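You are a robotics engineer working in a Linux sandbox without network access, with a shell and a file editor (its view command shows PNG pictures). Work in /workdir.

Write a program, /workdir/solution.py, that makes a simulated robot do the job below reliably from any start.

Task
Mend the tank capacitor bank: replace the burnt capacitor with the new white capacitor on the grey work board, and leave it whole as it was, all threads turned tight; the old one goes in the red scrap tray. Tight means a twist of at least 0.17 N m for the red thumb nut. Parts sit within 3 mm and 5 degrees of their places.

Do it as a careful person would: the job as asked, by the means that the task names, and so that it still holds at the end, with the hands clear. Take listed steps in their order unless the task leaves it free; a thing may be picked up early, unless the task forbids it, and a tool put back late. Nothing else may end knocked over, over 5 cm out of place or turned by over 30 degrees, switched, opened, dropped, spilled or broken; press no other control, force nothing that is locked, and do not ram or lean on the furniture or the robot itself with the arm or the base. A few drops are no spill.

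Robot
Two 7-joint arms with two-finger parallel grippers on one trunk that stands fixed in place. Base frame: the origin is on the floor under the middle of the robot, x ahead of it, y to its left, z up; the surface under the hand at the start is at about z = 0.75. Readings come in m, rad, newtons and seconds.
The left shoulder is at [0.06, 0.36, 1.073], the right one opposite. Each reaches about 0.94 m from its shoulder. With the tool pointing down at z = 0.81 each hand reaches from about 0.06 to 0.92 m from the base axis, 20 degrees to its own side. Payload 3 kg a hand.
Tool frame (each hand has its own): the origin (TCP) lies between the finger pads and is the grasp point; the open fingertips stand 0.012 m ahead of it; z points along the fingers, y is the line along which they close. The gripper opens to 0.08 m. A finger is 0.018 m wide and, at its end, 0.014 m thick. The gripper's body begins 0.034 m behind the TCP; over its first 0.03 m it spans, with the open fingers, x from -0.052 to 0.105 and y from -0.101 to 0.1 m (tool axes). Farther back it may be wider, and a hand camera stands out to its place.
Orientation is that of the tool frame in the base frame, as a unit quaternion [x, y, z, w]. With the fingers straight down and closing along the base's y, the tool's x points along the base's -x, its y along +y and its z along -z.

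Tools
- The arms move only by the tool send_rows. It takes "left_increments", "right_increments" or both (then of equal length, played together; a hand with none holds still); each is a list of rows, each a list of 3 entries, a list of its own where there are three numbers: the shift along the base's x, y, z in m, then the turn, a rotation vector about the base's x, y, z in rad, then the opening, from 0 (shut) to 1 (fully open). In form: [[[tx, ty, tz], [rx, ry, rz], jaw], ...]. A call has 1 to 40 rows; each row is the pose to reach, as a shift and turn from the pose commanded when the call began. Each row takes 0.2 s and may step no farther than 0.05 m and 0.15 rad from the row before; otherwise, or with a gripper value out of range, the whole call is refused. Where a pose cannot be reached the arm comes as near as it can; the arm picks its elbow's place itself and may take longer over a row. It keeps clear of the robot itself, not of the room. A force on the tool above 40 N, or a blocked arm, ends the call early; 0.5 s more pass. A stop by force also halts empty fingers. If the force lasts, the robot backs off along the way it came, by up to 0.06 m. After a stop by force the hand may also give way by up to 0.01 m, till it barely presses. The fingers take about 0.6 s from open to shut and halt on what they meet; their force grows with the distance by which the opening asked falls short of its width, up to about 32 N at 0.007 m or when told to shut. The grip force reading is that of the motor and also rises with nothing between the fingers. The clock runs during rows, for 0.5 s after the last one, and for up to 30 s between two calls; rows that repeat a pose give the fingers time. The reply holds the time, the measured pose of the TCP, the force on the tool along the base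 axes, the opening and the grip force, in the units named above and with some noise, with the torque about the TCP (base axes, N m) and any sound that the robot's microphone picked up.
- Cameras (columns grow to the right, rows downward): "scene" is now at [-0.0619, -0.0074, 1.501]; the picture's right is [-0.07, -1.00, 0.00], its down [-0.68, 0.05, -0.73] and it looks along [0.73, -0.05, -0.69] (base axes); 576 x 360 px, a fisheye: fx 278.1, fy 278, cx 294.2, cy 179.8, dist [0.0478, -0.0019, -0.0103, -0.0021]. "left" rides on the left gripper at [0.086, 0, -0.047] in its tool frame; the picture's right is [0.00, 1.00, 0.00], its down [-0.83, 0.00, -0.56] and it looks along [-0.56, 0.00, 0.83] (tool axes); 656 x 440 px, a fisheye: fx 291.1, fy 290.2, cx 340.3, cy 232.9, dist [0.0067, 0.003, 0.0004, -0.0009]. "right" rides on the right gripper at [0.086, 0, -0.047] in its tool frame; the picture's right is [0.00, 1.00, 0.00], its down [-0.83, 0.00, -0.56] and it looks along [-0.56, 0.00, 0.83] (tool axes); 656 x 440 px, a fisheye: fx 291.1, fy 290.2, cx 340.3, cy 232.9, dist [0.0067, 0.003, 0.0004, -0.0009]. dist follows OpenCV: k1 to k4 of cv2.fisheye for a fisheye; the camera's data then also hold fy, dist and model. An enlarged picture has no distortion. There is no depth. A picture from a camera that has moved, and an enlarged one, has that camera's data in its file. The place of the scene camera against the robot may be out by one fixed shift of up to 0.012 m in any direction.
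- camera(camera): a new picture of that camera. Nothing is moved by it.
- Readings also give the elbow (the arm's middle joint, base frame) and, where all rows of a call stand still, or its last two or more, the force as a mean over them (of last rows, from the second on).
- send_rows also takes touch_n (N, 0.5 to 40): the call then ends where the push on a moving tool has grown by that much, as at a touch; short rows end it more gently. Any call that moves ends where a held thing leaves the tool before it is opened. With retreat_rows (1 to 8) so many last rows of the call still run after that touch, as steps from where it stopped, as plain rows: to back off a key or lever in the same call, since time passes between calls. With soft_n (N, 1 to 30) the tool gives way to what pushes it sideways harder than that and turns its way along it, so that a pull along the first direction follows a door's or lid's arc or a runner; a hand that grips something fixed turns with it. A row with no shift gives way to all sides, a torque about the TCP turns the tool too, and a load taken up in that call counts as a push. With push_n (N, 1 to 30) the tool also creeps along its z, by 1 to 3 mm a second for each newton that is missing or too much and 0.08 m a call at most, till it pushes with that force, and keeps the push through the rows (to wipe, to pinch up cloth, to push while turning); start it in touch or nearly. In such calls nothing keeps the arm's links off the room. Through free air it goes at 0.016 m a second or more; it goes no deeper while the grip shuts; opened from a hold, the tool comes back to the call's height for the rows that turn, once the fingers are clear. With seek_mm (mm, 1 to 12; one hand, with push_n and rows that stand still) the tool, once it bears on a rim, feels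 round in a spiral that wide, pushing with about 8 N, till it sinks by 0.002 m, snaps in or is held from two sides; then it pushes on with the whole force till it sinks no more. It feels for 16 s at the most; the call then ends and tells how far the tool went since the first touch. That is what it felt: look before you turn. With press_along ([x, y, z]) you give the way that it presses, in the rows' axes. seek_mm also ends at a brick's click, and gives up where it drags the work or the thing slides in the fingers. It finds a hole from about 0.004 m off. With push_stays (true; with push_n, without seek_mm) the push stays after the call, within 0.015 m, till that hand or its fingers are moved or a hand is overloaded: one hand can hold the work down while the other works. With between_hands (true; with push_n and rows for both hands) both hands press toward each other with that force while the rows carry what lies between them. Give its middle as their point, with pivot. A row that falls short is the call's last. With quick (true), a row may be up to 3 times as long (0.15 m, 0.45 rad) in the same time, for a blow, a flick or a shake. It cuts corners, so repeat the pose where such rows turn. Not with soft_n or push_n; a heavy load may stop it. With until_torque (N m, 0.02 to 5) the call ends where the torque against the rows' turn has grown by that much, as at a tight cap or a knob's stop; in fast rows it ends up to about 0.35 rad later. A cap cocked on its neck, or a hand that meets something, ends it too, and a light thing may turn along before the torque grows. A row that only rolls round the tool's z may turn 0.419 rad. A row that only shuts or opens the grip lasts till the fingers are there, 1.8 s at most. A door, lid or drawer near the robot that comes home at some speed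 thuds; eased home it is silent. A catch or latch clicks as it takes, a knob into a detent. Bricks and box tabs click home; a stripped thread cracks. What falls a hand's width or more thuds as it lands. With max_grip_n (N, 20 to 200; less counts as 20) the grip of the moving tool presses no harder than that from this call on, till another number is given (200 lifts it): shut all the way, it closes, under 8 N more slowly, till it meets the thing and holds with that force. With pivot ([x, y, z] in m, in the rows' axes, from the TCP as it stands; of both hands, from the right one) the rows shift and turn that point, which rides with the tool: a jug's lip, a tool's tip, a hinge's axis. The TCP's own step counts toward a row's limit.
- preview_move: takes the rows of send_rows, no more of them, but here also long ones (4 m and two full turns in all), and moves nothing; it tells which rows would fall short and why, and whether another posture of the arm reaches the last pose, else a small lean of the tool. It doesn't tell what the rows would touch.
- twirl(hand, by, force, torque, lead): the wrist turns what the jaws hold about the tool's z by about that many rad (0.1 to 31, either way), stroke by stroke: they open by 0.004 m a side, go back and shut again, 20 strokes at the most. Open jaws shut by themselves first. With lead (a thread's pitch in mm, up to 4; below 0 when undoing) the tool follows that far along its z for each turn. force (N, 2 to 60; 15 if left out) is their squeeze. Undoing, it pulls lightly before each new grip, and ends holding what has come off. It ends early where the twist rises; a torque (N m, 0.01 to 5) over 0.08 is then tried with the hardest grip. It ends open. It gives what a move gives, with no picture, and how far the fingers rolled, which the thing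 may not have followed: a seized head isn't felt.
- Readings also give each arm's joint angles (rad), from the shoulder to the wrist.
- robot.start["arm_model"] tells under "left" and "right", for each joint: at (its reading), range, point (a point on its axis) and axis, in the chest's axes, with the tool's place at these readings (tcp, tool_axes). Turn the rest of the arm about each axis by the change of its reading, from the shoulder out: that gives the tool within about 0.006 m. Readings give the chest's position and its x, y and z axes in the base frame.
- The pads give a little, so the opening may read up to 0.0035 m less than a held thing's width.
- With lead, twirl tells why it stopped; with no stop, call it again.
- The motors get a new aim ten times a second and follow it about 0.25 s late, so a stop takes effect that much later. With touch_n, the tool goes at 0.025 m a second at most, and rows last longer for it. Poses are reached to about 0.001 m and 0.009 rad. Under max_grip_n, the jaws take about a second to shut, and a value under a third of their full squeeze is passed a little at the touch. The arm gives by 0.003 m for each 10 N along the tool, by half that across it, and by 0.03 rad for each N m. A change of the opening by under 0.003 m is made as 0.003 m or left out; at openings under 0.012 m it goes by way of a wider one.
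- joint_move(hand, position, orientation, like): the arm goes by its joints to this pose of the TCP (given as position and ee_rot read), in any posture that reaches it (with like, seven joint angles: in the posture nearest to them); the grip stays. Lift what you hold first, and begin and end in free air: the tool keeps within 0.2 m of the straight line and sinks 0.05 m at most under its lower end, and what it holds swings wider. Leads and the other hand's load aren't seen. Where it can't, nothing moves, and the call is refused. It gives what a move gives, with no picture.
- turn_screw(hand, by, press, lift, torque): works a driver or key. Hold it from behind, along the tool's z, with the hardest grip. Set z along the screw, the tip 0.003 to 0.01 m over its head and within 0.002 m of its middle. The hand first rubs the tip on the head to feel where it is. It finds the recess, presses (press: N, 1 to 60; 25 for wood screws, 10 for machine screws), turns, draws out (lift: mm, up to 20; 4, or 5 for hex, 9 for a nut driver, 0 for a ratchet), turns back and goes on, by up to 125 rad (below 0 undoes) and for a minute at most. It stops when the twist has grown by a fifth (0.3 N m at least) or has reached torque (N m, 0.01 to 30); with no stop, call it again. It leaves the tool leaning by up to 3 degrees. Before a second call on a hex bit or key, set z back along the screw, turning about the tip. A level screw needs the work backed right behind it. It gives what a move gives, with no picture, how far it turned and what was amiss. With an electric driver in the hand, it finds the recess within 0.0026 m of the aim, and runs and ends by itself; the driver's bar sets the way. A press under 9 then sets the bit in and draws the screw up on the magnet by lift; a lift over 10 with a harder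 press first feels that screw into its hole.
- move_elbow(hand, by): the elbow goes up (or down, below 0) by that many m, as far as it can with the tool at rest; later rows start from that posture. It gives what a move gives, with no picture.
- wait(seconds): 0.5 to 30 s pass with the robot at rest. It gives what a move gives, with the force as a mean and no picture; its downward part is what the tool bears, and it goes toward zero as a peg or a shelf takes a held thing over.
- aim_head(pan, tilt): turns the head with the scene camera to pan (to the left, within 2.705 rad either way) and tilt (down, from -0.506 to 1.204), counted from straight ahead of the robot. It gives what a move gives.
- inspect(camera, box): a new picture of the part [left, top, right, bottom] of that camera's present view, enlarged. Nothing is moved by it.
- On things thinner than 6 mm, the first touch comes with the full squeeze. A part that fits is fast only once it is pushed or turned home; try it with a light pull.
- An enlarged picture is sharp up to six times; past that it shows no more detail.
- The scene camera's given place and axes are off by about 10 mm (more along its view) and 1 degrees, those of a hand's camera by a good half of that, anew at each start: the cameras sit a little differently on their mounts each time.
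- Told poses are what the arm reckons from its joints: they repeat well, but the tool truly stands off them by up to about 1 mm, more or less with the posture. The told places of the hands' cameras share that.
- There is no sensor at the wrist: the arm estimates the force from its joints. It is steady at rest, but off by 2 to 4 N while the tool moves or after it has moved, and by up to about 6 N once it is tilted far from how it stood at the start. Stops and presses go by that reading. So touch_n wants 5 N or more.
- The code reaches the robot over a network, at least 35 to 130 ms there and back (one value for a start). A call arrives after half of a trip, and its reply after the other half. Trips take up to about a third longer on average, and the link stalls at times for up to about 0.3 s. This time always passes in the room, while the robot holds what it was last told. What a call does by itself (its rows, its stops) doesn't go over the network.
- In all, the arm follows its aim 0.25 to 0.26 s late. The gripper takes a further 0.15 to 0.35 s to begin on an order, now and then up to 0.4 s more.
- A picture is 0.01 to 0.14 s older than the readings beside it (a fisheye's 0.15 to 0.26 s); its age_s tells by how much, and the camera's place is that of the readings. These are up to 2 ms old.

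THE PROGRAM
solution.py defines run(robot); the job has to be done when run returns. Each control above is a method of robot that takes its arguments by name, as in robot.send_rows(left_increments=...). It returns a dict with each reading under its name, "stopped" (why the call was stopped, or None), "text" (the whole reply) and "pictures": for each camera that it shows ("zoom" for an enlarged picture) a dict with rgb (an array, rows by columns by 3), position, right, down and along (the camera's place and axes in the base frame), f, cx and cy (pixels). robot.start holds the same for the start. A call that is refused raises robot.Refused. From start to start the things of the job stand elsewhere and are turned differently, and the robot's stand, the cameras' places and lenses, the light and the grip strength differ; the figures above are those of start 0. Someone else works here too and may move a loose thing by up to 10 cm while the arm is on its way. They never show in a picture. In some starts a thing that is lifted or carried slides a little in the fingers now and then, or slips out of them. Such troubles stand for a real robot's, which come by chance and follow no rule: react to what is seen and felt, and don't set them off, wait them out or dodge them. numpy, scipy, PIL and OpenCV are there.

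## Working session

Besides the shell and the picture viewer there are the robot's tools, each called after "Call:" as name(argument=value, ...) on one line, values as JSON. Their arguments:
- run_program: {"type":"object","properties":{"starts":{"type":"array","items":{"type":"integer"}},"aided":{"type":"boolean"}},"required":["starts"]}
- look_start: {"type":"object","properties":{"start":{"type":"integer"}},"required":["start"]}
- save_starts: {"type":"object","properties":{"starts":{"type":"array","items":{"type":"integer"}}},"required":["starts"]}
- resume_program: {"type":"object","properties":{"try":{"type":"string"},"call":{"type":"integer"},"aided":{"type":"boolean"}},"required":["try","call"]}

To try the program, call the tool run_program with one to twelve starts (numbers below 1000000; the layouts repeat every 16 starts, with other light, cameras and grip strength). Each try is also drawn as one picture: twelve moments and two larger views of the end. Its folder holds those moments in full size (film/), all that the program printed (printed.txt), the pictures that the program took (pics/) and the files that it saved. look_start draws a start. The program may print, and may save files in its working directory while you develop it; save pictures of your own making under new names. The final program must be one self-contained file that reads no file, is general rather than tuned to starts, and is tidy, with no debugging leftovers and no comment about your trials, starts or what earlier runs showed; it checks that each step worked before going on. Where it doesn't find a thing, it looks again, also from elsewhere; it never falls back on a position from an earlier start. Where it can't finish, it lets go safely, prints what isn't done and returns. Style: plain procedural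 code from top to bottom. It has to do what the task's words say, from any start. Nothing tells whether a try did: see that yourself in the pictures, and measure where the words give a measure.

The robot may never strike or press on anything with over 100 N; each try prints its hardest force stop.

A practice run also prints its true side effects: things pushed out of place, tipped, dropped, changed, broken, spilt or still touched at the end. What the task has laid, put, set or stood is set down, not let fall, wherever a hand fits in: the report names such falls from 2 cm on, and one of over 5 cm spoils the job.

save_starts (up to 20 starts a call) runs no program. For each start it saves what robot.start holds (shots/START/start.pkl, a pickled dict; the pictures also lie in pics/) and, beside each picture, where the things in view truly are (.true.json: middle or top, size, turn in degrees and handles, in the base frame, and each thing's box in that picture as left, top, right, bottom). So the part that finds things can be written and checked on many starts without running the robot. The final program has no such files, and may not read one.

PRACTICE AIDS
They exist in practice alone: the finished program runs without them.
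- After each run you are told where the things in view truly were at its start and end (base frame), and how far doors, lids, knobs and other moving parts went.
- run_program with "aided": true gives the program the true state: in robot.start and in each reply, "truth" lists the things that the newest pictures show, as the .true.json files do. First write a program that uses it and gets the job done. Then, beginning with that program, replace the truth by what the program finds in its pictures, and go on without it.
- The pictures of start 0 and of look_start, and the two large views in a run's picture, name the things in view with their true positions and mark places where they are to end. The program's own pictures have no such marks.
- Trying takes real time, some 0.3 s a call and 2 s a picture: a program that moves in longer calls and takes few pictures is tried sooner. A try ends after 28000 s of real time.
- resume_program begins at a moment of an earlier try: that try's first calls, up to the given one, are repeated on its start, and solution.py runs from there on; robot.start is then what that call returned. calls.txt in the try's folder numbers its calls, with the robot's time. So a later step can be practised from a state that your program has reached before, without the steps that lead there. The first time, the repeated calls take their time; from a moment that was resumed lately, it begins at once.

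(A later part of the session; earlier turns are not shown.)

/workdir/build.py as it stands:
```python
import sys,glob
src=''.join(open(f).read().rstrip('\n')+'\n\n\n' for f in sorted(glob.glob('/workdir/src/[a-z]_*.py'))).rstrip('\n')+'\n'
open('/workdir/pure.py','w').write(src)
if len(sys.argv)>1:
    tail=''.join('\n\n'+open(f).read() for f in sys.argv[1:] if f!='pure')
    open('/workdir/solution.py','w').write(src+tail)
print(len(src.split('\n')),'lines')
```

```bash
cd /workdir; python3 build.py; cat pure.py | sed -n 1,520p
```

```text
1586 lines
"""Replaces the burnt capacitor of the tank capacitor bank, working with the left arm.

Every part is modelled as a few convex solids. Their outlines are fitted to the hand camera's
pictures, and grips, resting places and paths are planned on a height map of that model.
Poses are 4 x 4 matrices in the base frame. The bank and the board have x along their length,
y toward the robot and z = 0 on top of the board.
"""
import re
from functools import lru_cache
from itertools import chain, product

import cv2
import numpy as np
from numpy.linalg import inv, norm
from scipy.spatial.transform import Rotation

UP = np.array([0.0, 0.0, 1.0])
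FINGERS_DOWN = np.diag([-1.0, 1.0, -1.0])
LEFT_SHOULDER = np.array([0.06, 0.36, 1.073])
RIGHT_HAND_REST = np.array([0.42, -0.36, 1.10])
ARM_LENGTH = 0.717         # from the shoulder to the wrist
WRIST_SWEEP = 5.4          # how far the wrist can roll, rad
TURNS_OF_THE_WRIST = np.array(sorted(range(-12, 12), key=abs)) * np.pi / 12
FULL_OPENING = 0.08
FINGERTIP = 0.012          # how far the fingertips stand ahead of the tool's origin
FINGER_ROOM = 0.012        # how much wider than a part the fingers open
MARGIN = 0.0012            # least room between the hand and anything else
ROOMS = {7: 0.0, 4: 0.1, 2: 0.3, 0: 0.5}   # millimetres to spare sideways, and what so few cost a plan
TABLE_HEIGHT = 0.75
MAP_CORNER = np.array([0.0, -0.8])
MAP_CELLS = (1600, 1400)   # rows along y and columns along x, a millimetre each

BOARD_THICKNESS = 0.006
STUDS = (-0.084, 0.084)
CUPS = (-0.054, -0.018, 0.018, 0.054)
CAPACITOR_SEAT, BAR_SEAT, SLEEVE_SEAT, GUARD_SEAT, NUT_SEAT = 0.014, 0.060, 0.063, 0.081, 0.0848
NUT_START = NUT_SEAT + 0.006   # where a nut rests on the beginning of the thread
THREAD_PITCH = 0.001
LEAD_PER_RAD = THREAD_PITCH / (2 * np.pi)
SHORT_STROKE = 1.3         # enough to take a snug nut to the twist at which the pads slip, rad
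NUT_PRESS = 0.0012         # how far the hand presses a nut down while turning it on
NUT_TORQUE = 0.23          # with a margin over the 0.17 N m asked for
OPEN_GROUND = (-0.19, 0.138)   # in the board's frame: where a toppled part is easiest to grip anew
STEEP = 0.45               # a hand that has to lean more than this cannot feel a part onto its seat
WORK_AREA = ((-0.35, -0.115), (0.35, 0.21))   # in the board's frame: where things are searched for
OVERSHOOT = 0.008          # how far below its expected rest a part is felt for
LONGEST_SLIDE = 0.016      # how far a part can slide in the fingers and still be held
SEAT_OFFSETS = ((0, 0), (-0.0014, 0), (0.0014, 0), (0, 0.0012), (0, -0.0012), (-0.0028, 0), (0.0028, 0))

# For each colour: its hue and the span round it in degrees, and the saturations where it begins and is full.
HUES = {"red": (0, 10, 0.25, 0.4), "yellow": (51, 12, 0.35, 0.5), "blue": (-132, 28, 0.14, 0.26),
        "brown": (14, 22, 0.12, 0.25), "tan": (37, 7, 0.22, 0.3)}
FAINT, SEEN, SURE = 0.35, 0.5, 0.7   # shares of an outline found in a picture
# How far a fit may be expected to shift and turn its subject: x, y, z in m, then about x, y, z in rad.
ON_SURFACE = (0.01, 0.01, 0, 0, 0, 0.2)
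ANYHOW = (0.01, 0.01, 0.01, 0.3, 0.3, 0.3)
IN_FINGERS = (0, 0, 0.005, 0, 0, 0)
ALONG_STUD = (0.0002, 0.0002, 0.01, 0, 0, 0)
CAMERA_PLAY = (0.0006, 0.0006, 0.0012, 0.0012, 0.0012, 0.0012)

world = {}


class Unfinished(Exception):
    """The job cannot go on."""


class Astray(Exception):
    """The part being handled is not where the model has it."""


# ---------------------------------------------------------------- geometry

def pose(position=(0, 0, 0), turn=(0, 0, 0)):
    result = np.eye(4)
    result[:3, :3] = Rotation.from_rotvec(turn).as_matrix()
    result[:3, 3] = position
    return result


def carry(frame, points):
    return np.asarray(points) @ frame[:3, :3].T + frame[:3, 3]


def nudged(frame, shift=(0, 0, 0), turn=(0, 0, 0)):
    """The pose shifted along the base axes and turned about its own origin."""
    result = pose(frame[:3, 3] + shift, turn)
    result[:3, :3] = result[:3, :3] @ frame[:3, :3]
    return result


def at_height(frame, height):
    return nudged(frame, UP * (height - frame[2, 3]))


def turn_between(start, goal):
    return Rotation.from_matrix(goal[:3, :3] @ start[:3, :3].T).as_rotvec()


def distance(first, second):
    return norm(first[:3, 3] - second[:3, 3])


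def sideways(kind, first, second):
    """How far any point of a thing of this kind moves sideways between two poses."""
    return norm((carry(first, kind["bulk"]) - carry(second, kind["bulk"]))[:, :2], axis=1).max()


def yaw_of(frame):
    return np.arctan2(frame[1, 0], frame[0, 0])


def lean_of(frame):
    return np.arccos(np.clip(frame[2, 2], -1, 1))


def slant_of(grip):
    """How far the hand leans when the part that it holds in this grip is upright."""
    return np.pi - lean_of(grip)


def wrap(angle):
    return (angle + np.pi) % (2 * np.pi) - np.pi


def unit(vectors):
    return vectors / np.maximum(norm(vectors, axis=-1, keepdims=True), 1e-12)


def ramp(value, zero, one):
    return np.clip((value - zero) / (one - zero), 0, 1)


# ---------------------------------------------------------------- the parts

def prism(plan, low, high, colour=None, hollow=False):
    """An upright convex solid: its planes, points along its edges and points that fill it."""
    bottom, top = (np.c_[plan, np.full(len(plan), height)] for height in (low, high))
    sides = unit(np.cross(np.roll(top, -1, 0) - top, UP))
    points, ways, faces = [], [], []
    for i, side in enumerate(sides):
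        j = (i + 1) % len(sides)
        for start, end, other in ((top[i], top[j], UP), (bottom[i], bottom[j], -UP),
                                  (bottom[i], top[i], sides[i - 1])):
            count = int(np.clip(np.ceil(norm(end - start) / 0.003), 1, 50))
            points += [start + (end - start) * (k + 0.5) / count for k in range(count)]
            ways += [unit(end - start)] * count
            faces += [(side, other)] * count
    normals = np.vstack([sides, UP, -UP])
    offsets = np.r_[(sides * top).sum(1), high, -low]
    spans = [np.linspace(a, b, int((b - a) / 0.005) + 2)
             for a, b in zip(np.min(plan, 0), np.max(plan, 0))]
    grid = np.stack(np.meshgrid(*spans, np.linspace(low, high, 3)), -1).reshape(-1, 3)
    corners = np.vstack([bottom, top])
    bulk = np.vstack([corners, grid[(grid @ normals.T < offsets + 1e-6).all(1)]])
    return dict(points=np.array(points), ways=np.array(ways), faces=np.array(faces), bulk=bulk,
                normals=normals, offsets=offsets, corners=corners, colour=colour, hollow=hollow)


def disc(diameter, low, high, colour=None, x=0.0):
    angles = np.arange(24) * np.pi / 12
    radius = 0.503 * diameter
    return prism(np.c_[x + radius * np.cos(angles), radius * np.sin(angles)], low, high, colour)


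def block(xs, ys, low, high, **looks):
    (left, right), (near, far) = sorted(xs), sorted(ys)
    return prism([(left, near), (right, near), (right, far), (left, far)], low, high, **looks)


def slab(length, width, low, high, **looks):
    return block((-length / 2, length / 2), (-width / 2, width / 2), low, high, **looks)


def skin(lows, highs, step):
    """Points all over a box but for its face of least z."""
    spans = [np.linspace(low, high, int((high - low) / step) + 2) for low, high in zip(lows, highs)]
    grid = np.stack(np.meshgrid(*spans), -1).reshape(-1, 3)
    return grid[(grid == highs).any(1) | (grid == lows)[:, :2].any(1)]


def shape(*solids, slop=0.0012, topples=(), **handling):
    """A kind of thing. Its first solid is the one by whose colour it is searched for.

    slop is how far its true outline may lie off the model, and topples lists the turns about its x
    at which it may lie after a fall. A part that is handled has the width and the top of its grip,
    a place in the board's frame to be parked near, and its form.
    """
    filled = [solid for solid in solids if not solid["hollow"]]
    return dict(handling, slop=slop, topples=topples, filled=filled, middle=solids[0]["corners"].mean(0),
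                marks=[solid for solid in solids if solid["colour"]],
                bulk=np.vstack([solid["bulk"] for solid in filled]),
                normals=np.vstack([solid["normals"] for solid in filled]),
                offsets=np.concatenate([solid["offsets"] for solid in filled]),
                firsts=np.cumsum([0] + [len(solid["offsets"]) for solid in filled[:-1]]))


NUT = shape(disc(0.0244, 0.0038, 0.013, "red"), disc(0.016, 0, 0.0038),
            width=0.0244, top=0.013, parking=(0.096, 0.08), form="round", topples=(np.pi, np.pi / 2))
SLEEVE = shape(disc(0.018, 0, 0.018, "blue"),
               width=0.018, top=0.018, parking=(0.032, 0.08), form="round", topples=(np.pi / 2,))
CAPACITOR = shape(disc(0.026, 0.0435, 0.046, "blue"), disc(0.0255, 0.0025, 0.0435, "any"),
                  disc(0.026, 0, 0.0025, "blue"), disc(0.0045, 0.046, 0.053, "any"),
                  width=0.026, top=0.046, parking=(0.12, 0.08), form="round", topples=(np.pi / 2, 0.8))
BURNT = shape(disc(0.026, 0, 0.046, "scorched"), disc(0.0045, 0.046, 0.053, "any"),
              width=0.026, top=0.046, parking=(0.12, 0.08), form="round", topples=(np.pi / 2, 0.8))
BAR = shape(slab(0.02, 0.02, 0.003, 0.017, colour="red"), slab(0.19, 0.02, 0, 0.003, colour="any"),
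            width=0.02, top=0.017, parking=(0.0, 0.12), form="strip", topples=(np.pi / 2, -np.pi / 2))
GUARD = shape(slab(0.196, 0.034, 0, 0.004, colour="yellow"), slab(0.05, 0.012, 0.004, 0.019),
              width=0.05, top=0.019, parking=(0.0, 0.157), form="strip", topples=(2.16, -2.16, np.pi))
BASE = shape(slab(0.196, 0.08, 0.0132, 0.0136, colour="brown"), slab(0.196, 0.08, 0, 0.0132),
             *[disc(0.006, 0.0136, 0.099, x=x) for x in STUDS],
             *[disc(0.033, 0.0136, 0.020, x=x) for x in CUPS], form="strip")
TRAY = shape(slab(0.098, 0.098, 0, 0.028, colour="red", hollow=True), slab(0.098, 0.098, 0, 0.004),
             *[block((x, 0.9 * x), (-0.049, 0.049), 0, 0.028) for x in (-0.049, 0.049)],
             *[block((-0.049, 0.049), (y, 0.9 * y), 0, 0.028) for y in (-0.049, 0.049)],
             slop=0.003, form="box")
# The board comes with its two rails and with the room taken by the leaflet that leans behind it.
BOARD = shape(slab(0.64, 0.2, -BOARD_THICKNESS, 0, colour="grey"),
              *[block((x - 0.006, x + 0.006), (-0.078, 0.053), 0, 0.01) for x in (0.16, 0.26)],
              *[block((-0.36, 0.11), (-0.115 - y, -0.124 - y), 0, 0.012 + 1.97 * y)
                for y in np.arange(15) * 0.009], slop=0.003)
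# In the tool's frame: the gripper's body, the camera's bracket, the camera, the box opposite, the wrist.
HAND_BODY = np.vstack([skin((-0.027, -0.104, -0.10), (0.027, 0.104, -0.034), 0.006),
                       skin((0.027, -0.017, -0.10), (0.113, 0.017, -0.054), 0.006),
                       skin((0.081, -0.017, -0.054), (0.106, 0.017, -0.042), 0.006),
                       skin((-0.055, -0.019, -0.10), (-0.027, 0.019, -0.042), 0.006),
                       skin((-0.09, -0.09, -0.2), (0.09, 0.09, -0.10), 0.02)])


@lru_cache(maxsize=None)
def fingers(millimetres):
    half = millimetres / 2000
    return shape(*[block((-side, side), (sign * (half + inner), sign * (half + outer)), low, high)
                   for sign in (1, -1)
                   for side, inner, outer, low, high in ((0.009, 0, 0.0145, -0.010, 0.012),
                                                         (0.011, 0.004, 0.036, -0.034, -0.010))])


def add_thing(name, kind, place="loose"):
    """Enters a thing in the model. Its place is a seat (x, z) on the bank, or a word; known is
    the pose in which the hand left it or a close look found it, doubtful whether pictures gainsay that."""
    thing = dict(name=name, shape=kind, place=place, seat=place, pose=None, known=None,
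                 seen=False, doubtful=False, toppled=False)
    world["things"].append(thing)
    return thing


def is_seat(place):
    return isinstance(place, tuple)


def seat_pose(seat):
    return world["base"]["pose"] @ pose((seat[0], 0, seat[1]))


def seated():
    return [thing for thing in world["things"] if is_seat(thing["place"])]


def set_bank(base_pose):
    world["base"]["pose"] = base_pose
    for thing in seated():
        thing["pose"] = seat_pose(thing["place"])


def others(*things):
    """All things of known pose but the given ones."""
    names = [thing["name"] for thing in things if thing]
    return [thing for thing in world["things"]
            if thing["pose"] is not None and thing["name"] not in names]


def depth_in(points, thing):
    """How deep the deepest of these points lies inside the thing; below 0 if they keep clear of it."""
    kind = thing["shape"]
    outside = carry(inv(thing["pose"]), points) @ kind["normals"].T - kind["offsets"]
    return -np.maximum.reduceat(outside, kind["firsts"], axis=1).min()


def is_free(points, things):
    """Whether these points could be those of a part: none deep in the table or in one of the things."""
    depths = [depth_in(points, thing) for thing in things if not thing["doubtful"]]
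    return max([world["table"] - points[:, 2].min(), *depths]) < 0.004


def neighbours(thing):
    """The loose parts so near the thing that they may be in the hand's way, the nearest first."""
    bulk = carry(thing["pose"], thing["shape"]["bulk"])
    loose = [other for other in others(thing, world["tray"]) if other["place"] == "loose"]
    gaps = [-depth_in(bulk, other) for other in loose]
    return [loose[k] for k in np.argsort(gaps) if gaps[k] < 0.11]


def relief(things):
    """A height map of the table with these things on it, each a little wider than it is."""
    heights = np.full(MAP_CELLS, world["table"], np.float32)
    solids = [carry(thing["pose"], solid["corners"])
              for thing in things for solid in thing["shape"]["filled"]]
    for corners in sorted(solids, key=lambda corners: corners[:, 2].max()):
        cells = np.rint((corners[:, :2] - MAP_CORNER) * 1000).astype(np.int32)
        cv2.fillConvexPoly(heights, cv2.convexHull(cells), float(corners[:, 2].max()))
    return widened(heights, 1)


def widened(heights, millimetres):
    return cv2.dilate(heights, cv2.getStructuringElement(cv2.MORPH_ELLIPSE, (2 * millimetres + 1,) * 2))


def floor_under(points, heights):
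    cells = np.rint((points[..., :2] - MAP_CORNER) * 1000).astype(int)
    return heights[cells[..., 1].clip(0, MAP_CELLS[0] - 1), cells[..., 0].clip(0, MAP_CELLS[1] - 1)]


def clearance(points, heights):
    return (points[:, 2] - floor_under(points, heights)).min()


# ---------------------------------------------------------------- seeing

def prepared(picture, hand=None):
    """A picture with balanced colours; one of the left hand's has that hand's pose with it."""
    picture = dict(picture, hand=hand, image=(picture["rgb"] * world["gain"]).astype(np.float32))
    correct_camera(picture)
    return picture


def correct_camera(picture):
    """Sets the camera's place and axes, allowing for how it really sits on the hand."""
    turn = picture["hand"]["pose"][:3, :3] if picture["hand"] else np.zeros((3, 3))
    told = np.array([picture["right"], picture["down"], picture["along"]]).T
    picture["eye"] = picture["position"] + turn @ world["mount"][:3]
    picture["axes"] = Rotation.from_rotvec(turn @ world["mount"][3:]).as_matrix() @ told


def take_picture():
    opening = round(world["reading"]["left_opening"] * 1000)
    picture = world["robot"].camera(camera="left")["pictures"]["left"]
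    return prepared(picture, dict(pose=tool(), shape=fingers(opening)))


def project(picture, points):
    """The pixels at which the fisheye lens shows these points."""
    x, y, z = np.moveaxis((points - picture["eye"]) @ picture["axes"], -1, 0)
    radius = np.maximum(np.hypot(x, y), 1e-9)
    angle = np.arctan2(radius, z)
    scale = angle * np.polyval([*picture["dist"][::-1], 1], angle ** 2) / radius
    return np.stack([picture["cx"] + picture["f"] * x * scale,
                     picture["cy"] + picture["fy"] * y * scale], -1).astype(np.float32)


def sample(picture, image, points):
    return cv2.remap(image, project(picture, points), None, cv2.INTER_LINEAR)


def in_view(picture, points):
    """Which points lie within the picture, within the lens's circle and clear of the gripper's body."""
    rows, columns = picture["image"].shape[:2]
    pixels = project(picture, points)
    rays = unit(points - picture["eye"])
    inside = (pixels > 4).all(-1) & (pixels < (columns - 5, rows - 5)).all(-1)
    inside &= rays @ picture["axes"][:, 2] > np.cos(1.08)
    if picture["hand"]:
        inside &= rays @ picture["hand"]["pose"][:3, 2] > np.cos(1.22)
    return inside


def unhidden(picture, points, things):
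    """Which points are in view with none of these things, and no finger, in front of them."""
    free = in_view(picture, points)
    nearly_there = 1 - 0.003 / norm(points - picture["eye"], axis=1, keepdims=True)
    for thing in things + ([picture["hand"]] if picture["hand"] else []):
        kind, frame = thing["shape"], inv(thing["pose"])
        eye = carry(frame, picture["eye"])
        slopes = (carry(frame, points) - eye) @ kind["normals"].T + 1e-12
        crossings = (kind["offsets"] - kind["normals"] @ eye) / slopes
        enter = np.maximum.reduceat(np.where(slopes < 0, crossings, 0), kind["firsts"], axis=1)
        leave = np.minimum.reduceat(np.where(slopes > 0, crossings, 1), kind["firsts"], axis=1)
        free &= ~(enter < np.minimum(leave, nearly_there)).any(1)
    return free


def likeness(rgb, colour):
    """How much these rows of balanced pixels look like the named colour, from 0 to 1."""
    red, green, blue = np.moveaxis(rgb, -1, 0)
    level = rgb.max(-1)
    saturation = (level - rgb.min(-1)) / (level + 0.03)
    if colour == "grey":
        return ramp(saturation, 0.2, 0.1) * ramp(level, 0.2, 0.3)
    if colour == "scorched":
        # Soot is less neutral than a shadow on the board, and paler than one on wood unless lit by red.
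        soot = ramp(level, 0.32, 0.24) * ramp(saturation - 0.5 * level, -0.045, 0.025)
        lit_red = cv2.dilate(likeness(rgb, "red") * ramp(level, 0.3, 0.4), np.ones((1, 61), np.uint8))
        lit_red *= ramp(red - 2.5 * green, 0.05, 0.0)
        soot *= np.maximum(ramp(saturation, 0.47, 0.37), lit_red)
        return np.maximum(soot, likeness(rgb, "tan") * ramp(saturation, 0.68, 0.58))
    if colour == "blue":
        # The glossy caps turn pale where they mirror a lamp.
        saturation = saturation * (1 + 1.7 * ramp(level, 0.47, 0.57))
    hue = np.degrees(np.arctan2(1.732 * (green - blue), 2 * red - green - blue))
    middle, span, pale, full = HUES[colour]
    return ramp(np.abs(hue - middle), span + 5, span - 2) * ramp(saturation, pale, full)


def outline(solid, frame, eye):
    """Points on a solid's silhouette as seen from the eye, with the outward direction at each."""
    sights = solid["points"] - carry(inv(frame), eye)
    facing = (solid["faces"] * sights[:, None]).sum(-1) < 0
    rim = facing[:, 0] != facing[:, 1]
    outward = unit(np.cross(solid["ways"][rim], sights[rim]))
    outward *= np.sign((outward * solid["faces"][rim].sum(1)).sum(1, keepdims=True))
    return carry(frame, solid["points"][rim]), outward @ frame[:3, :3].T


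def edge_offsets(picture, points, outward, colour, reach):
    """How far outward of each point the colour ends in the picture; NaN where no edge is in reach."""
    blur = 4
    step = norm(points - picture["eye"], axis=1) / picture["f"] / 2
    count = int(reach / np.median(step)) + blur + 2
    offsets = np.arange(-count, count + 1) * step[:, None]
    rgb = sample(picture, picture["image"], points[:, None] + outward[:, None] * offsets[..., None])
    offsets = offsets[:, blur:-blur]
    tint = rgb if colour in ("any", "scorched") else rgb - rgb.mean(-1, keepdims=True)
    score = np.sqrt(norm(tint[:, :-2 * blur] - tint[:, 2 * blur:], axis=-1))
    score *= 1 - 0.5 * (offsets / offsets[:, -1:]) ** 2
    if colour == "any":
        score *= 0.5
    else:
        like = likeness(rgb, colour)
        score *= like[:, :-2 * blur] * (1.15 - like[:, 2 * blur:])
    each, best = np.arange(len(points)), score.argmax(1)
    across = tint[each[:, None], best[:, None] + np.arange(2 * blur + 1)]
    jump = across[:, :1] - across[:, -1:]
    inner = ((across - across[:, -1:]) * jump).sum(-1) / np.maximum((jump ** 2).sum(-1), 1e-9)
    found = offsets[each, best] + (inner.clip(0, 1).sum(1) - 0.5 - blur) * step
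    weakest = 0.09 if colour == "brown" else 0.15
    return np.where(score[each, best] > weakest, found, np.nan)


def edge_equations(group, pictures, reach, about):
    """Relates the edges found to small moves of the group and of the camera on the hand.

    Also gives the share of the visible outline that lies on an edge, or None if little shows.
    """
    rows, shares = [np.zeros((0, 13))], []
    centre, axes, things = about[:3, 3], about[:3, :3], others(*group) + group
    for picture, thing in product(pictures, group):
        matches = []
        for solid in thing["shape"]["marks"]:
            points, outward = outline(solid, thing["pose"], picture["eye"])
            free = unhidden(picture, points + 0.0007 * outward, things)
            if free.sum() <= len(free) / 4:
                if matches:
                    continue
                break
            points, outward = points[free], outward[free]
            found = edge_offsets(picture, points, outward, solid["colour"], reach)
            rays, turn = points - picture["eye"], picture["hand"]["pose"][:3, :3]
            matches.append(np.mean(np.abs(found) < thing["shape"]["slop"] + 0.002 * norm(rays, axis=1)))
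            row = np.c_[outward @ axes, np.cross(points - centre, outward) @ axes,
                        -outward @ turn, -np.cross(rays, outward) @ turn, found]
            rows.append(row[np.isfinite(found)] * (0.5 if solid["colour"] == "any" else 1))
        if matches:
            shares.append(matches[0] * (0.6 + 0.4 * np.mean(matches[1:] or matches)))
    rows = np.vstack(rows)
    return rows[:, :12], rows[:, 12], np.mean(shares) if shares else None


def fit(group, pictures, freedom, reach=0.004, about=None, camera_play=np.zeros(6)):
    """Moves a rigid group of things until its outlines lie on the edges in the pictures.

    freedom holds the expected shifts and turns, along the base axes or those of the frame about;
    with camera_play the camera's seat on the hand is tuned as well. Returns the first thing's pose
    and the share of the outline that was found, which is None if the group is out of sight.
    """
    if about is None:
        about = pose(carry(group[0]["pose"], group[0]["shape"]["middle"]))
    stiffness = (0.0003 / np.maximum(np.r_[freedom, camera_play], 1e-8)) ** 2
    moved = np.r_[np.zeros(6), world["mount"] * (np.array(camera_play) > 0)]
    finest = 1.25 * group[0]["shape"]["slop"]
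    spans = np.geomspace(reach, finest, 2 + int(2 * np.log2(max(reach / finest, 1))))
    for span in [*spans, finest]:
        rows, offsets, share = edge_equations(group, pictures, span, about)
        change = np.zeros(12)
        for _ in range(5):
            weighted = rows.T / (1 + ((offsets - rows @ change) / (span / 4)) ** 2)
            change = np.linalg.solve(weighted @ rows + np.diag(stiffness),
                                     weighted @ offsets - stiffness * moved)
        moved += change
        motion = about @ pose(change[:3], change[3:6]) @ inv(about)
        about = nudged(about, about[:3, :3] @ change[:3])
        group = [dict(thing, pose=motion @ thing["pose"]) for thing in group]
        if np.any(camera_play):
            world["mount"] = moved[6:].copy()
            for picture in pictures:
                correct_camera(picture)
    return group[0]["pose"], share


def is_seen(share):
    return share is not None and share >= SEEN


def patches(picture, thing, height):
    """Patches of the thing's colour that no other thing explains, taken to lie this far above
    whatever is beneath them. Each is its middle, its length and its direction."""
    mark, known, cell = thing["shape"]["marks"][0], others(thing), 0.002
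    mask = cv2.GaussianBlur(likeness(picture["image"], mark["colour"]), (0, 0), 1.0)
    for other in known:
        for solid in other["shape"]["marks"]:
            corners = carry(other["pose"], solid["corners"])
            if solid["colour"] == mark["colour"] and in_view(picture, corners).any():
                hull = cv2.convexHull(np.rint(project(picture, corners)).astype(np.int32))
                cv2.fillConvexPoly(mask, hull, 0)
                cv2.polylines(mask, [hull], True, 0, 5)
    xs, ys = np.meshgrid(np.arange(0.3, 1.1, cell), np.arange(-0.5, 0.6, cell))
    ground = np.dstack([xs, ys])
    points = np.dstack([ground, floor_under(ground, relief(known)) + height])
    shown = (sample(picture, mask, points) > 0.5) & in_view(picture, points)
    if world["board"]["pose"] is not None:
```

```bash
cd /workdir; sed -n 520,1060p pure.py
```

```text
    if world["board"]["pose"] is not None:
        on_board = carry(inv(world["board"]["pose"]), points)[..., :2]
        shown &= ((on_board > WORK_AREA[0]) & (on_board < WORK_AREA[1])).all(-1)
    thickness, width, length = sorted(np.ptp(mark["corners"], axis=0))
    shown = cv2.morphologyEx(shown.astype(np.uint8), cv2.MORPH_CLOSE, np.ones((3, 3), np.uint8))
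    if thickness > 0.024:
        # So bulky a thing can spare the narrow fringes that shadows add to its patch.
        shown = cv2.morphologyEx(shown, cv2.MORPH_OPEN, np.ones((5, 5), np.uint8))
    count, labels, sizes, _ = cv2.connectedComponentsWithStats(shown)
    misfit = np.abs(np.log(sizes[:, cv2.CC_STAT_AREA] * cell ** 2 / (width * length)))
    found = []
    for label in sorted(range(1, count), key=misfit.__getitem__):
        patch = points[labels == label]
        middle = np.r_[patch[:, :2].mean(0), np.median(patch[:, 2])]
        if misfit[label] > 2.3 or len(found) == 6:
            break
        if unhidden(picture, middle[None], known)[0]:
            way = np.linalg.eigh(np.cov(patch[:, :2].T))[1][:, 1]
            found.append((middle, np.ptp(patch[:, :2] @ way), np.arctan2(way[1], way[0])))
    return found


def likely_poses(picture, thing, leans):
    """Poses in which the thing, leaning in one of these ways, would account for a patch of its colour."""
    kind, middle = thing["shape"], thing["shape"]["middle"]
    yaw = 0 if thing["pose"] is None else yaw_of(thing["pose"])
    for lean in leans:
        leaning = pose(turn=(lean, 0, 0))
        height = carry(leaning, middle)[2] - carry(leaning, kind["bulk"])[:, 2].min()
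        spins = {"strip": sorted(np.arange(-15, 16) * 0.1, key=abs), "box": np.arange(6) * np.pi / 12,
                 "round": np.arange(12) * np.pi / 6 if 0 < lean < np.pi else [0]}[kind["form"]]
        for (centre, _, _), spin in product(patches(picture, thing, height), spins):
            turned = nudged(leaning, turn=UP * (yaw + spin))
            yield nudged(turned, centre - carry(turned, middle))


def search(thing, pictures, within=np.inf, fallen=False, freedom=ON_SURFACE):
    """The pose within this distance of the thing's last that explains the pictures best, and its share."""
    kind, last, best, best_share = thing["shape"], thing["pose"], None, 0.0
    leans = (0, *kind["topples"]) if fallen else (0,)
    for guess in chain(*[likely_poses(picture, thing, leans) for picture in pictures]):
        if last is None or norm(carry(guess, kind["middle"]) - carry(last, kind["middle"])) < within:
            found, share = fit([dict(thing, pose=guess)], pictures, freedom, reach=0.009)
            if kind["form"] == "strip" and found[:3, 0] @ last[:3, 0] < 0:
                found = found @ pose(turn=UP * np.pi)   # it looks alike from both ends: take the lesser turn
            bulk = carry(found, kind["bulk"])
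            share = (share or 0) * np.sqrt(max(in_view(picture, bulk).mean() for picture in pictures))
            if share > best_share and is_free(bulk, others(thing)):
                best, best_share = found, share
            if best_share > 0.9 and not fallen:
                break
    return best, best_share


# ---------------------------------------------------------------- moving

def tool(hand="left"):
    reading = world["reading"]
    return pose(reading[hand + "_position"], Rotation.from_quat(reading[hand + "_ee_rot"]).as_rotvec())


def hand_pose(position, heading, tilt=0.0, lean=0.0):
    """The tool looks down, its camera trailing the heading; a tilt lowers the camera's side."""
    result = pose(position)
    result[:3, :3] = Rotation.from_euler("ZYX", [heading, -tilt, lean]).as_matrix() @ FINGERS_DOWN
    return result


def middle_heading(frame):
    """The heading at which the wrist is in the middle of its range at this place."""
    x, y, _ = frame[:3, 3] - LEFT_SHOULDER
    return np.arctan2(y, x) - 0.85


def hand_angles(frame):
    heading, pitch, lean = Rotation.from_matrix(frame[:3, :3] @ FINGERS_DOWN).as_euler("ZYX")
    middle = middle_heading(frame)
    return np.array([middle + wrap(heading - middle), -pitch, lean])


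def working_heading():
    """The heading with the camera in front of the board, facing it."""
    return yaw_of(world["board"]["pose"]) - np.pi / 2


def overreach(frame):
    """How much longer the arm would have to be for this pose."""
    to_wrist = frame[:3, 3] - 0.207 * frame[:3, 2] - LEFT_SHOULDER
    along = to_wrist @ frame[:3, 2]
    return np.hypot(along, norm(to_wrist - along * frame[:3, 2]) - 0.088) - ARM_LENGTH


def reachable(frame):
    """Whether the wrist's roll and the arm's length allow this pose."""
    roll_room = WRIST_SWEEP / 2 - abs(hand_angles(frame)[0] - middle_heading(frame))
    return overreach(frame) < 0 and roll_room > 0.5 * (np.pi - lean_of(frame)) - 0.2


def drawn_in(poses):
    """The poses, each moved toward the shoulder as far as the arm's length demands."""
    return [nudged(p, unit((LEFT_SHOULDER - p[:3, 3]) * (1, 1, 0)) * 1.2 * max(overreach(p), 0))
            for p in poses]


def path(start, goal, step, turn_step=0.13):
    """Poses from start to goal along a straight line, the wrist staying within its range."""
    first, last = (np.r_[frame[:3, 3], hand_angles(frame)] for frame in (start, goal))
    count = int(max(norm((last - first)[:3]) / step, np.abs(last - first)[3:].sum() / turn_step)) + 1
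    return [hand_pose(between[:3], *between[3:]) for between in np.linspace(first, last, count + 1)[1:]]


def row(shift=(0, 0, 0), turn=(0, 0, 0)):
    return [[float(x) for x in shift], [float(x) for x in turn], world["opening"] / FULL_OPENING]


def send(rows, **options):
    """Plays rows on the left arm and tells whether they ran to their end."""
    reading = world["reading"] = world["robot"].send_rows(left_increments=rows, **options)
    held = world["held"]
    if held:
        held["pose"] = tool() @ held["grip"]
        if reading["left_opening"] < held["shape"]["width"] - 0.005:
            world["held"] = None
            raise Astray("it slipped out of the fingers")
    return not reading["stopped"]


def follow(poses, **options):
    """Moves through the poses and tells whether it got to the last."""
    start = tool()
    for first in range(0, len(poses), 22):
        part = poses[first:first + 22]
        if not send([row(p[:3, 3] - start[:3, 3], turn_between(start, p)) for p in part], **options):
            return False
        start = part[-1]
    return True


def feel_along(height, force=7):
    """Goes straight up or down to this height and tells whether a touch stopped it sooner."""
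    return not follow(path(tool(), at_height(tool(), height), 0.003), touch_n=force)


def set_fingers(opening):
    world["opening"] = float(opening)
    send([row()])


def roll(opening, rise, angle):
    """Sets the fingers, then the height, then turns the downward hand anticlockwise from above."""
    world["opening"] = float(opening)
    count = int(abs(angle) / 0.4) + 1
    send([row()] + [row(UP * rise, UP * angle * k / count) for k in range(count + 1)])


def hand_points(opening):
    return np.vstack([HAND_BODY, fingers(round(opening * 1000))["bulk"]])


def free_height(poses):
    """The lowest height of the tool at which the hand and its load touch nothing at these poses."""
    held = world["held"]
    points = hand_points(world["reading"]["left_opening"])
    if held:
        points = np.vstack([points, carry(held["grip"], held["shape"]["bulk"])])
    heights = relief(others(held))
    return max(frame[2, 3] - clearance(carry(frame, points), heights) for frame in poses)


def above(goal, gap, lowest=0.0):
    return at_height(goal, max(free_height([goal]) + gap, goal[2, 3] + gap, lowest))


def travel(goal):
    """Goes to a pose in free air, over everything on the way, and comes to rest there."""
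    for _ in range(3):
        start = tool()
        level = free_height([start, goal] + drawn_in(path(start, goal, 0.01, 0.06))) + 0.013
        if distance(at_height(start, goal[2, 3]), goal) < 0.004 and norm(turn_between(start, goal)) < 0.04:
            level = 0.0
        corners = [at_height(end, max(level, end[2, 3])) for end in (start, goal)]
        poses = []
        for begin, end in zip([start] + corners, corners + [goal]):
            if distance(begin, end) > 0.001 or norm(turn_between(begin, end)) > 0.01:
                poses += drawn_in(path(begin, end, 0.035) + [end])
        arrived = follow((poses or [goal]) + [goal])
        if arrived and distance(tool(), goal) < 0.003 and norm(turn_between(tool(), goal)) < 0.03:
            return
        if not arrived:
            feel_along(tool()[2, 3] + 0.03, force=15)
    raise Unfinished("the hand cannot get to where it is needed")


def go_over(spot, height, aside=0.0):
    """Brings the tool this high above the table and as nearly over the spot as the arm can."""
    offset = np.r_[spot[:2], world["table"]] - LEFT_SHOULDER
    for share in np.linspace(1, 0.6, 21):
        view = hand_pose(LEFT_SHOULDER + offset * (share, share, 1), working_heading() + aside)
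        view = above(view, 0.02, world["table"] + height)
        if reachable(view):
            travel(view)
            return


def rest_right_arm():
    shift = RIGHT_HAND_REST - tool("right")[:3, 3]
    count = int(norm(shift) / 0.045) + 1
    world["reading"] = world["robot"].send_rows(
        right_increments=[[(shift * (k + 1) / count).tolist(), [0, 0, 0], 1.0] for k in range(count)])


# ---------------------------------------------------------------- planning

def hand_fits(frame, width, heights, margin=MARGIN):
    """Whether the hand can be here, both open and shut on a part of this width."""
    return (clearance(carry(frame, hand_points(width + FINGER_ROOM)), heights) > margin
            and clearance(carry(frame, hand_points(width)), heights) > margin
            and reachable(frame))


def arm_agrees(frame):
    """Asks the robot about a pose that leans so far that a joint's limit may forbid it."""
    if lean_of(frame) > np.pi - 0.2:
        return True
    start = tool()
    rows = [row(p[:3, 3] - start[:3, 3], turn_between(start, p)) for p in path(start, frame, 0.1, 0.5)]
    return "fall short" not in world["robot"].preview_move(left_increments=rows)["text"]


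def stands_on_handle(thing):
    return thing["shape"] is GUARD and thing["pose"][2, 2] < -0.9


def grasps(thing):
    """Tool poses that would hold the thing, each with a cost that is low for a plain, deep grip."""
    if stands_on_handle(thing):
        return []
    kind, frame = thing["shape"], thing["pose"]
    basis, headings = np.eye(4), working_heading() + TURNS_OF_THE_WRIST
    if kind["form"] == "strip":
        basis = pose(turn=UP * yaw_of(frame)) @ pose(turn=(0, -np.arcsin(frame[2, 0]), 0))
        headings = (-np.pi / 2, np.pi / 2)
    elif abs(frame[2, 2]) < 0.99:
        headings = np.arctan2(frame[1, 2], frame[0, 2]) + np.array([0, np.pi])
    depths, rises = (0.009,), (0.005, 0.0075, 0.0102, 0.0128)
    if kind is GUARD and frame[2, 2] < 0:
        # The plate overhangs the handle, so that only the handle's far corners can be reached.
        depths, rises = (-0.002, -0.005), (0.0128, 0.0145)
    elif lean_of(frame) > STEEP:
        depths, rises = (0.009, 0.003, -0.002, kind["top"] / 2, kind["top"] - 0.009), rises[:2]
    options = []
    for heading, tilt in product(headings, np.arange(-11, 8) * 0.075):
        turned = basis @ hand_pose((0, 0, 0), heading, tilt)
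        cost = slant_of(inv(turned) @ frame) + 0.15 * abs(wrap(yaw_of(turned) + np.pi - working_heading()))
        for depth, rise in product(depths, rises):
            grasp = turned.copy()
            grasp[:3, 3] = carry(frame, (0, 0, kind["top"] - depth)) + UP * rise
            options.append((cost + 15 * rise + 10 * abs(depth - 0.009), grasp))
    return options


def way_in(thing, grasp, heights):
    """The pose to which the open hand can come straight down, to go on along its fingers to the
    grasp; None if the thing itself, or anything on this height map, is in the way."""
    points = hand_points(thing["shape"]["width"] + FINGER_ROOM)
    if depth_in(carry(grasp, points), thing) < -MARGIN:
        for entry in (grasp, grasp @ pose(UP * -0.025)):
            if clearance(carry(entry, points), heights) > MARGIN:
                return entry
    return None


def resting_turns(thing, target):
    """Ways in which the thing may be turned when it is let go: upright, or else leaning ever more.

    A leaning part falls toward upright when let go, if it leans less than it takes to topple it.
    """
    holder, slant = inv(thing["grip"]), slant_of(thing["grip"])
    closing = holder[:3, 1] * np.copysign(1, holder[:3, 1] @ np.cross(UP, holder[:3, 2]))
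    if is_seat(target):
        leans = [0] if slant < STEEP else []
    else:
        leans = (0, np.pi / 2) if target == "tray" else np.arange(0, slant + 0.01, 0.05)
    for lean in leans:
        turned = pose(turn=closing * lean)
        if thing["shape"]["form"] == "strip":
            owner = world["base"] if is_seat(target) else world["board"]
            spins = [yaw_of(owner["pose"]) - yaw_of(turned)]
        else:
            present = yaw_of(turned @ holder) + np.pi
            spins = working_heading() - present + TURNS_OF_THE_WRIST
        yield [nudged(turned, turn=UP * spin) for spin in spins]


def free_spots(thing, target, heights):
    """Points at which the thing could rest at the target, the handiest first."""
    kind = thing["shape"]
    if is_seat(target):
        return [seat_pose(target)[:3, 3]]
    if target == "tray":
        steps = sorted(product((0, 0.018, -0.018), repeat=2), key=norm)
        return [carry(world["tray"]["pose"], (x, y, 0.004)) for x, y in steps]
    length, width = np.ptp(kind["bulk"][:, :2], axis=0) + 0.011
    side = np.sign(carry(inv(world["board"]["pose"]), thing["pose"][:3, 3])[0])
    near, spots = np.multiply(kind["parking"], (side, 1)), []
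    if thing["toppled"] or target == "aside":
        near, length, width = OPEN_GROUND, length + 0.025, width + 0.025
    footprint = np.array([(x, y, 0) for x in np.linspace(-length / 2, length / 2, int(length / 0.005) + 2)
                          for y in np.linspace(-width / 2, width / 2, int(width / 0.005) + 2)])
    grid = product(np.arange(-20, 14) * 0.016, (0.157, 0.138, 0.12, 0.08, 0.04, 0.0, -0.04, -0.08))
    for x, y in sorted(grid, key=lambda xy: norm(np.subtract(xy, near) * (1, 2))):
        points = carry(world["board"]["pose"], footprint + (x, y, 0))
        floors = floor_under(points, heights)
        if np.ptp(floors) < 0.001 and floors[0] < points[0, 2] + 0.001:
            spots.append(np.r_[points[:, :2].mean(0), floors[0]])
    return spots[:60]


def plan_release(thing, target):
    """A tool pose at which the thing, held as it is, rests at the target; None if there is none."""
    heights = relief(others(thing))
    spots = free_spots(thing, target, heights)
    for room, margin in [*product(ROOMS, [MARGIN]), (0, -MARGIN)]:
        release = release_at(thing, target, spots, widened(heights, room), margin)
        if release is not None:
            return release
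    return None


def release_at(thing, target, spots, heights, margin):
    """The first tool pose that rests the held thing on one of the spots with room for the hand, or None."""
    kind, to_tool = thing["shape"], inv(thing["grip"])
    for turns in resting_turns(thing, target):
        body = carry(turns[0], kind["bulk"])[:, 2].min()
        tips = carry(turns[0] @ to_tool, hand_points(kind["width"]))[:, 2].min()
        if thing["toppled"] and tips > body - 0.002:
            body = min(body, tips - 1.5 * MARGIN)   # to be turned far enough, it may have to fall a little
        if tips < body + margin:
            continue
        for spot, turned in product(spots, turns):
            middle = carry(turned, (0, 0, kind["top"] / 2))
            release = nudged(turned, spot - np.r_[middle[:2], body]) @ to_tool
            if hand_fits(release, kind["width"], heights, margin) and arm_agrees(release):
                return release
    return None


def plan_grasp(thing, target):
    """A tool pose at which the thing can be gripped and from which it can reach the target."""
    kind, bare, with_it = thing["shape"], relief(others(thing)), relief(others(thing) + [thing])
    spots, maps, tried = free_spots(thing, target, bare), {room: widened(bare, room) for room in ROOMS}, set()
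    for (_, grasp), room in sorted(product(grasps(thing), ROOMS), key=lambda way: way[0][0] + ROOMS[way[1]]):
        grip = inv(grasp) @ thing["pose"]
        holding = (room, *np.round(grip[:3, 2:], 3).ravel())
        if holding in tried or not hand_fits(grasp, kind["width"], maps[room]):
            continue
        if way_in(thing, grasp, with_it) is None:
            continue
        if release_at(dict(thing, grip=grip), target, spots, maps[room], MARGIN) is None:
            tried.add(holding)
        elif arm_agrees(grasp):
            return grasp
    return None


def blocker_of(thing):
    """A loose part but for which the thing could be gripped, and that can be moved; None if there is none."""
    for other in neighbours(thing):
        kept, other["pose"] = other["pose"], None
        blocks = plan_grasp(thing, "parked") is not None
        other["pose"] = kept
        if blocks and plan_grasp(other, "aside") is not None:
            return other
    return None


def plan_drag(thing):
    """A tool pose with the shut fingertips on top of the thing, and a shift that would draw it to
    where it can be gripped; None if there is none."""
    heights, bulk = relief(others(thing)), carry(thing["pose"], thing["shape"]["bulk"])
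    top = bulk[bulk[:, 2] > bulk[:, 2].max() - 0.001].mean(0)
    for length, turn in product((0.03, 0.018, 0.05, 0.08), (0, 1, -1, 2, -2)):
        shift = carry(pose(turn=UP * (working_heading() + turn * np.pi / 4)), (-length, 0, 0))
        gaps = [clearance(bulk + share * shift, heights) for share in (0.25, 0.5, 0.75, 1)]
        drawn = dict(thing, pose=nudged(thing["pose"], shift - UP * gaps[-1]))
        if min(gaps) < -0.003 or plan_grasp(drawn, "parked") is None:
            continue
        for tilt, spin in product(sorted(np.arange(-10, 9) * 0.075, key=abs), TURNS_OF_THE_WRIST):
            touch = hand_pose((0, 0, 0), working_heading() + spin, tilt)
            touch = nudged(touch, top - carry(touch, (0.009 * np.sign(tilt), 0, FINGERTIP)))
            if all(hand_fits(nudged(touch, share * shift), 0, heights) for share in (0, 0.5, 1)):
                if arm_agrees(touch):
                    return touch, shift
    return None


def plan_tip(guard):
    """A tool pose with the shut fingertips on an edge of the guard as it stands on its handle, and a
    shift that would tip it over, by choice to where it can be gripped; None if there is none."""
    frame, heights, plans = guard["pose"], relief(others(guard)), []
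    for side, heading in product((1, -1), (-np.pi / 2, np.pi / 2)):
        hinge, edge = frame @ pose((0, side * 0.006, GUARD["top"])), np.array([0, side * 0.0125, 0])
        falling, fallen = (hinge @ pose(turn=(side * angle, 0, 0)) @ inv(hinge) @ frame
                           for angle in (0.7, np.pi - GUARD["topples"][0]))
        touch = hand_pose(carry(frame, edge + (0, side * 0.009, -FINGERTIP)), yaw_of(frame) + heading)
        shift = carry(falling, edge) - carry(frame, edge)
        if hand_fits(touch, 0, heights) and hand_fits(nudged(touch, shift), 0, heights):
            plans.append((plan_grasp(dict(guard, pose=fallen), "parked") is None, touch, shift))
    return min(plans, key=lambda plan: plan[0])[1:] if plans else None


def plan_turn(nut, end):
    """The tool pose round a nut on its stud, with the wrist this far (-1 to 1) along its range."""
    spot = nudged(nut["pose"], UP * (NUT["top"] + 0.003))
    return drawn_in([hand_pose(spot[:3, 3], middle_heading(spot) + end * WRIST_SWEEP / 2)])[0]


# ---------------------------------------------------------------- keeping track

def observe():
    """Takes a picture and brings the load, the bank and the loose things near by up to date."""
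    picture = take_picture()
    if world["held"]:
        track_load(picture)
    x, y, z = carry(inv(world["base"]["pose"]), tool()[:3, 3])
    share = track_bank(picture) if abs(x) < 0.11 and abs(y) < 0.04 and z < 0.18 else None
    if share is not None and share <= FAINT:
        refind_bank()
    for thing in others():
        if thing["place"] == "loose":
            sight = picture["eye"] - thing["pose"][:3, 3]
            thing["seen"] = norm(sight) < min(0.3, 3 * sight[2]) and track(thing, picture)
    return picture


def track_load(picture):
    """Measures how far the held part has slid in the fingers, which shade much of its outline."""
    held = world["held"]
    best, best_score = held["pose"], 0.25
    for slide in np.arange(0, LONGEST_SLIDE, 0.003):
        guess = tool() @ pose(UP * slide) @ held["grip"]
        found, share = fit([dict(held, pose=guess)], [picture], IN_FINGERS, reach=0.0025, about=tool())
        score = (share or 0) - 10 * distance(found, held["pose"])
        if score > best_score:
            best, best_score = found, score
    held["pose"], held["grip"] = best, inv(tool()) @ best


def track_bank(picture):
    """Follows the bank's base, and gives the share of its outline that was found."""
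    found, share = fit([world["base"]], [picture], (0.003, 0.003, 0, 0, 0, 0.03), reach=0.005)
    if (share or 0) > FAINT:
        set_bank(found)
    return share


def refind_bank():
    """Looks for the bank from above: where it was, and then farther and farther round that."""
    last = world["base"]["pose"]
    shifts = sorted(product(np.arange(-3, 4) * 0.035, repeat=2), key=norm)
    for aside in (0, -np.pi / 2):
        go_over(last[:3, 3], 0.22, aside)
        picture = take_picture()
        for shift, spin in product(shifts, (0, 0.3, -0.3)):
            set_bank(nudged(last, (*shift, 0), UP * spin))
            set_bank(fit([world["base"]], [picture], ON_SURFACE, reach=0.025)[0])
            if (track_bank(picture) or 0) > FAINT:
                if (fit([world["base"], *seated()], [picture], ALONG_STUD)[1] or 0) > SURE:
                    return
        set_bank(last)
    raise Unfinished("the bank cannot be found")


def track(thing, picture):
    """Follows a loose thing, also if it has been moved, and tells whether it was seen."""
    found, share = fit([thing], [picture], ON_SURFACE)
    if share is None:
        return False
    if share < SURE and not thing["toppled"]:
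        elsewhere, better = search(thing, [picture], within=0.13)
        if better > max(SURE, share + 0.2):
            found, share = elsewhere, better
    # A known pose is more exact than one picture is, and holds unless the thing has plainly moved.
    known = found if thing["known"] is None else thing["known"]
    moved = sideways(thing["shape"], found, known) > 0.004
    if is_seen(share):
        thing["pose"] = found if moved else known
    thing["doubtful"] = moved or not is_seen(share)
    return is_seen(share)


def height_on_stud(thing, picture):
    """How high above the board a seated part really sits; None if it is not seen there."""
    best, best_share = None, SEEN
    for rise in (0, 0.003, -0.003, 0.006, -0.006, 0.01):
        found, share = fit([dict(thing, pose=nudged(thing["pose"], UP * rise))], [picture], ALONG_STUD,
                           reach=0.0025)
        if (share or 0) > best_share + 0.03:
            best, best_share = found[2, 3] - world["base"]["pose"][2, 3], share
    return best


def is_sure_of(thing):
    """Whether a thing's pose has just been borne out, by the last picture or by a close look."""
    return thing.pop("examined", False) or thing["seen"] or is_seat(thing["place"])


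def find(thing):
    """Looks for a thing from one viewpoint after another, and makes sure of it from close by."""
    last = thing["pose"]
    thing["pose"], thing["place"] = None, "loose"
    views = [(carry(world["board"]["pose"], (x, y, 0)), 0.22, aside)
             for y, aside in ((0.05, 0), (-0.02, -2.5)) for x in (-0.05, -0.23, 0.13)]
    if last is not None:
        views = [(last[:3, 3], 0.17, aside) for aside in (0, -2.0)] + views
    for spot, height, aside in views:
        go_over(spot, height, aside)
        picture = observe()
        guess, share = search(dict(thing, pose=last), [picture], fallen=True)
        if is_seat(thing["seat"]) and is_seen(share_on_seat(thing, [picture])):
            if examine(thing, seat_pose(thing["seat"])):
                return
        if is_seen(share) and examine(thing, guess):
            return
    raise Unfinished(f"the {thing['name']} cannot be found")


def share_on_seat(thing, pictures):
    if any(other["place"] == thing["seat"] for other in seated()):
        return None
    return fit([dict(thing, pose=seat_pose(thing["seat"]))], pictures, (0.001, 0.001, 0.001, 0, 0, 0))[1]


def examine(thing, guess):
    """Settles a thing's pose from two close views, and tells whether it is really there."""
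    pictures = []
    for aside in (0, -np.pi / 2):
        go_over(guess[:3, 3], 0.13, aside)
        pictures.append(observe())
    trial = dict(thing, pose=guess)
    resting, resting_share = search(trial, pictures, 0.06, fallen=True)
```

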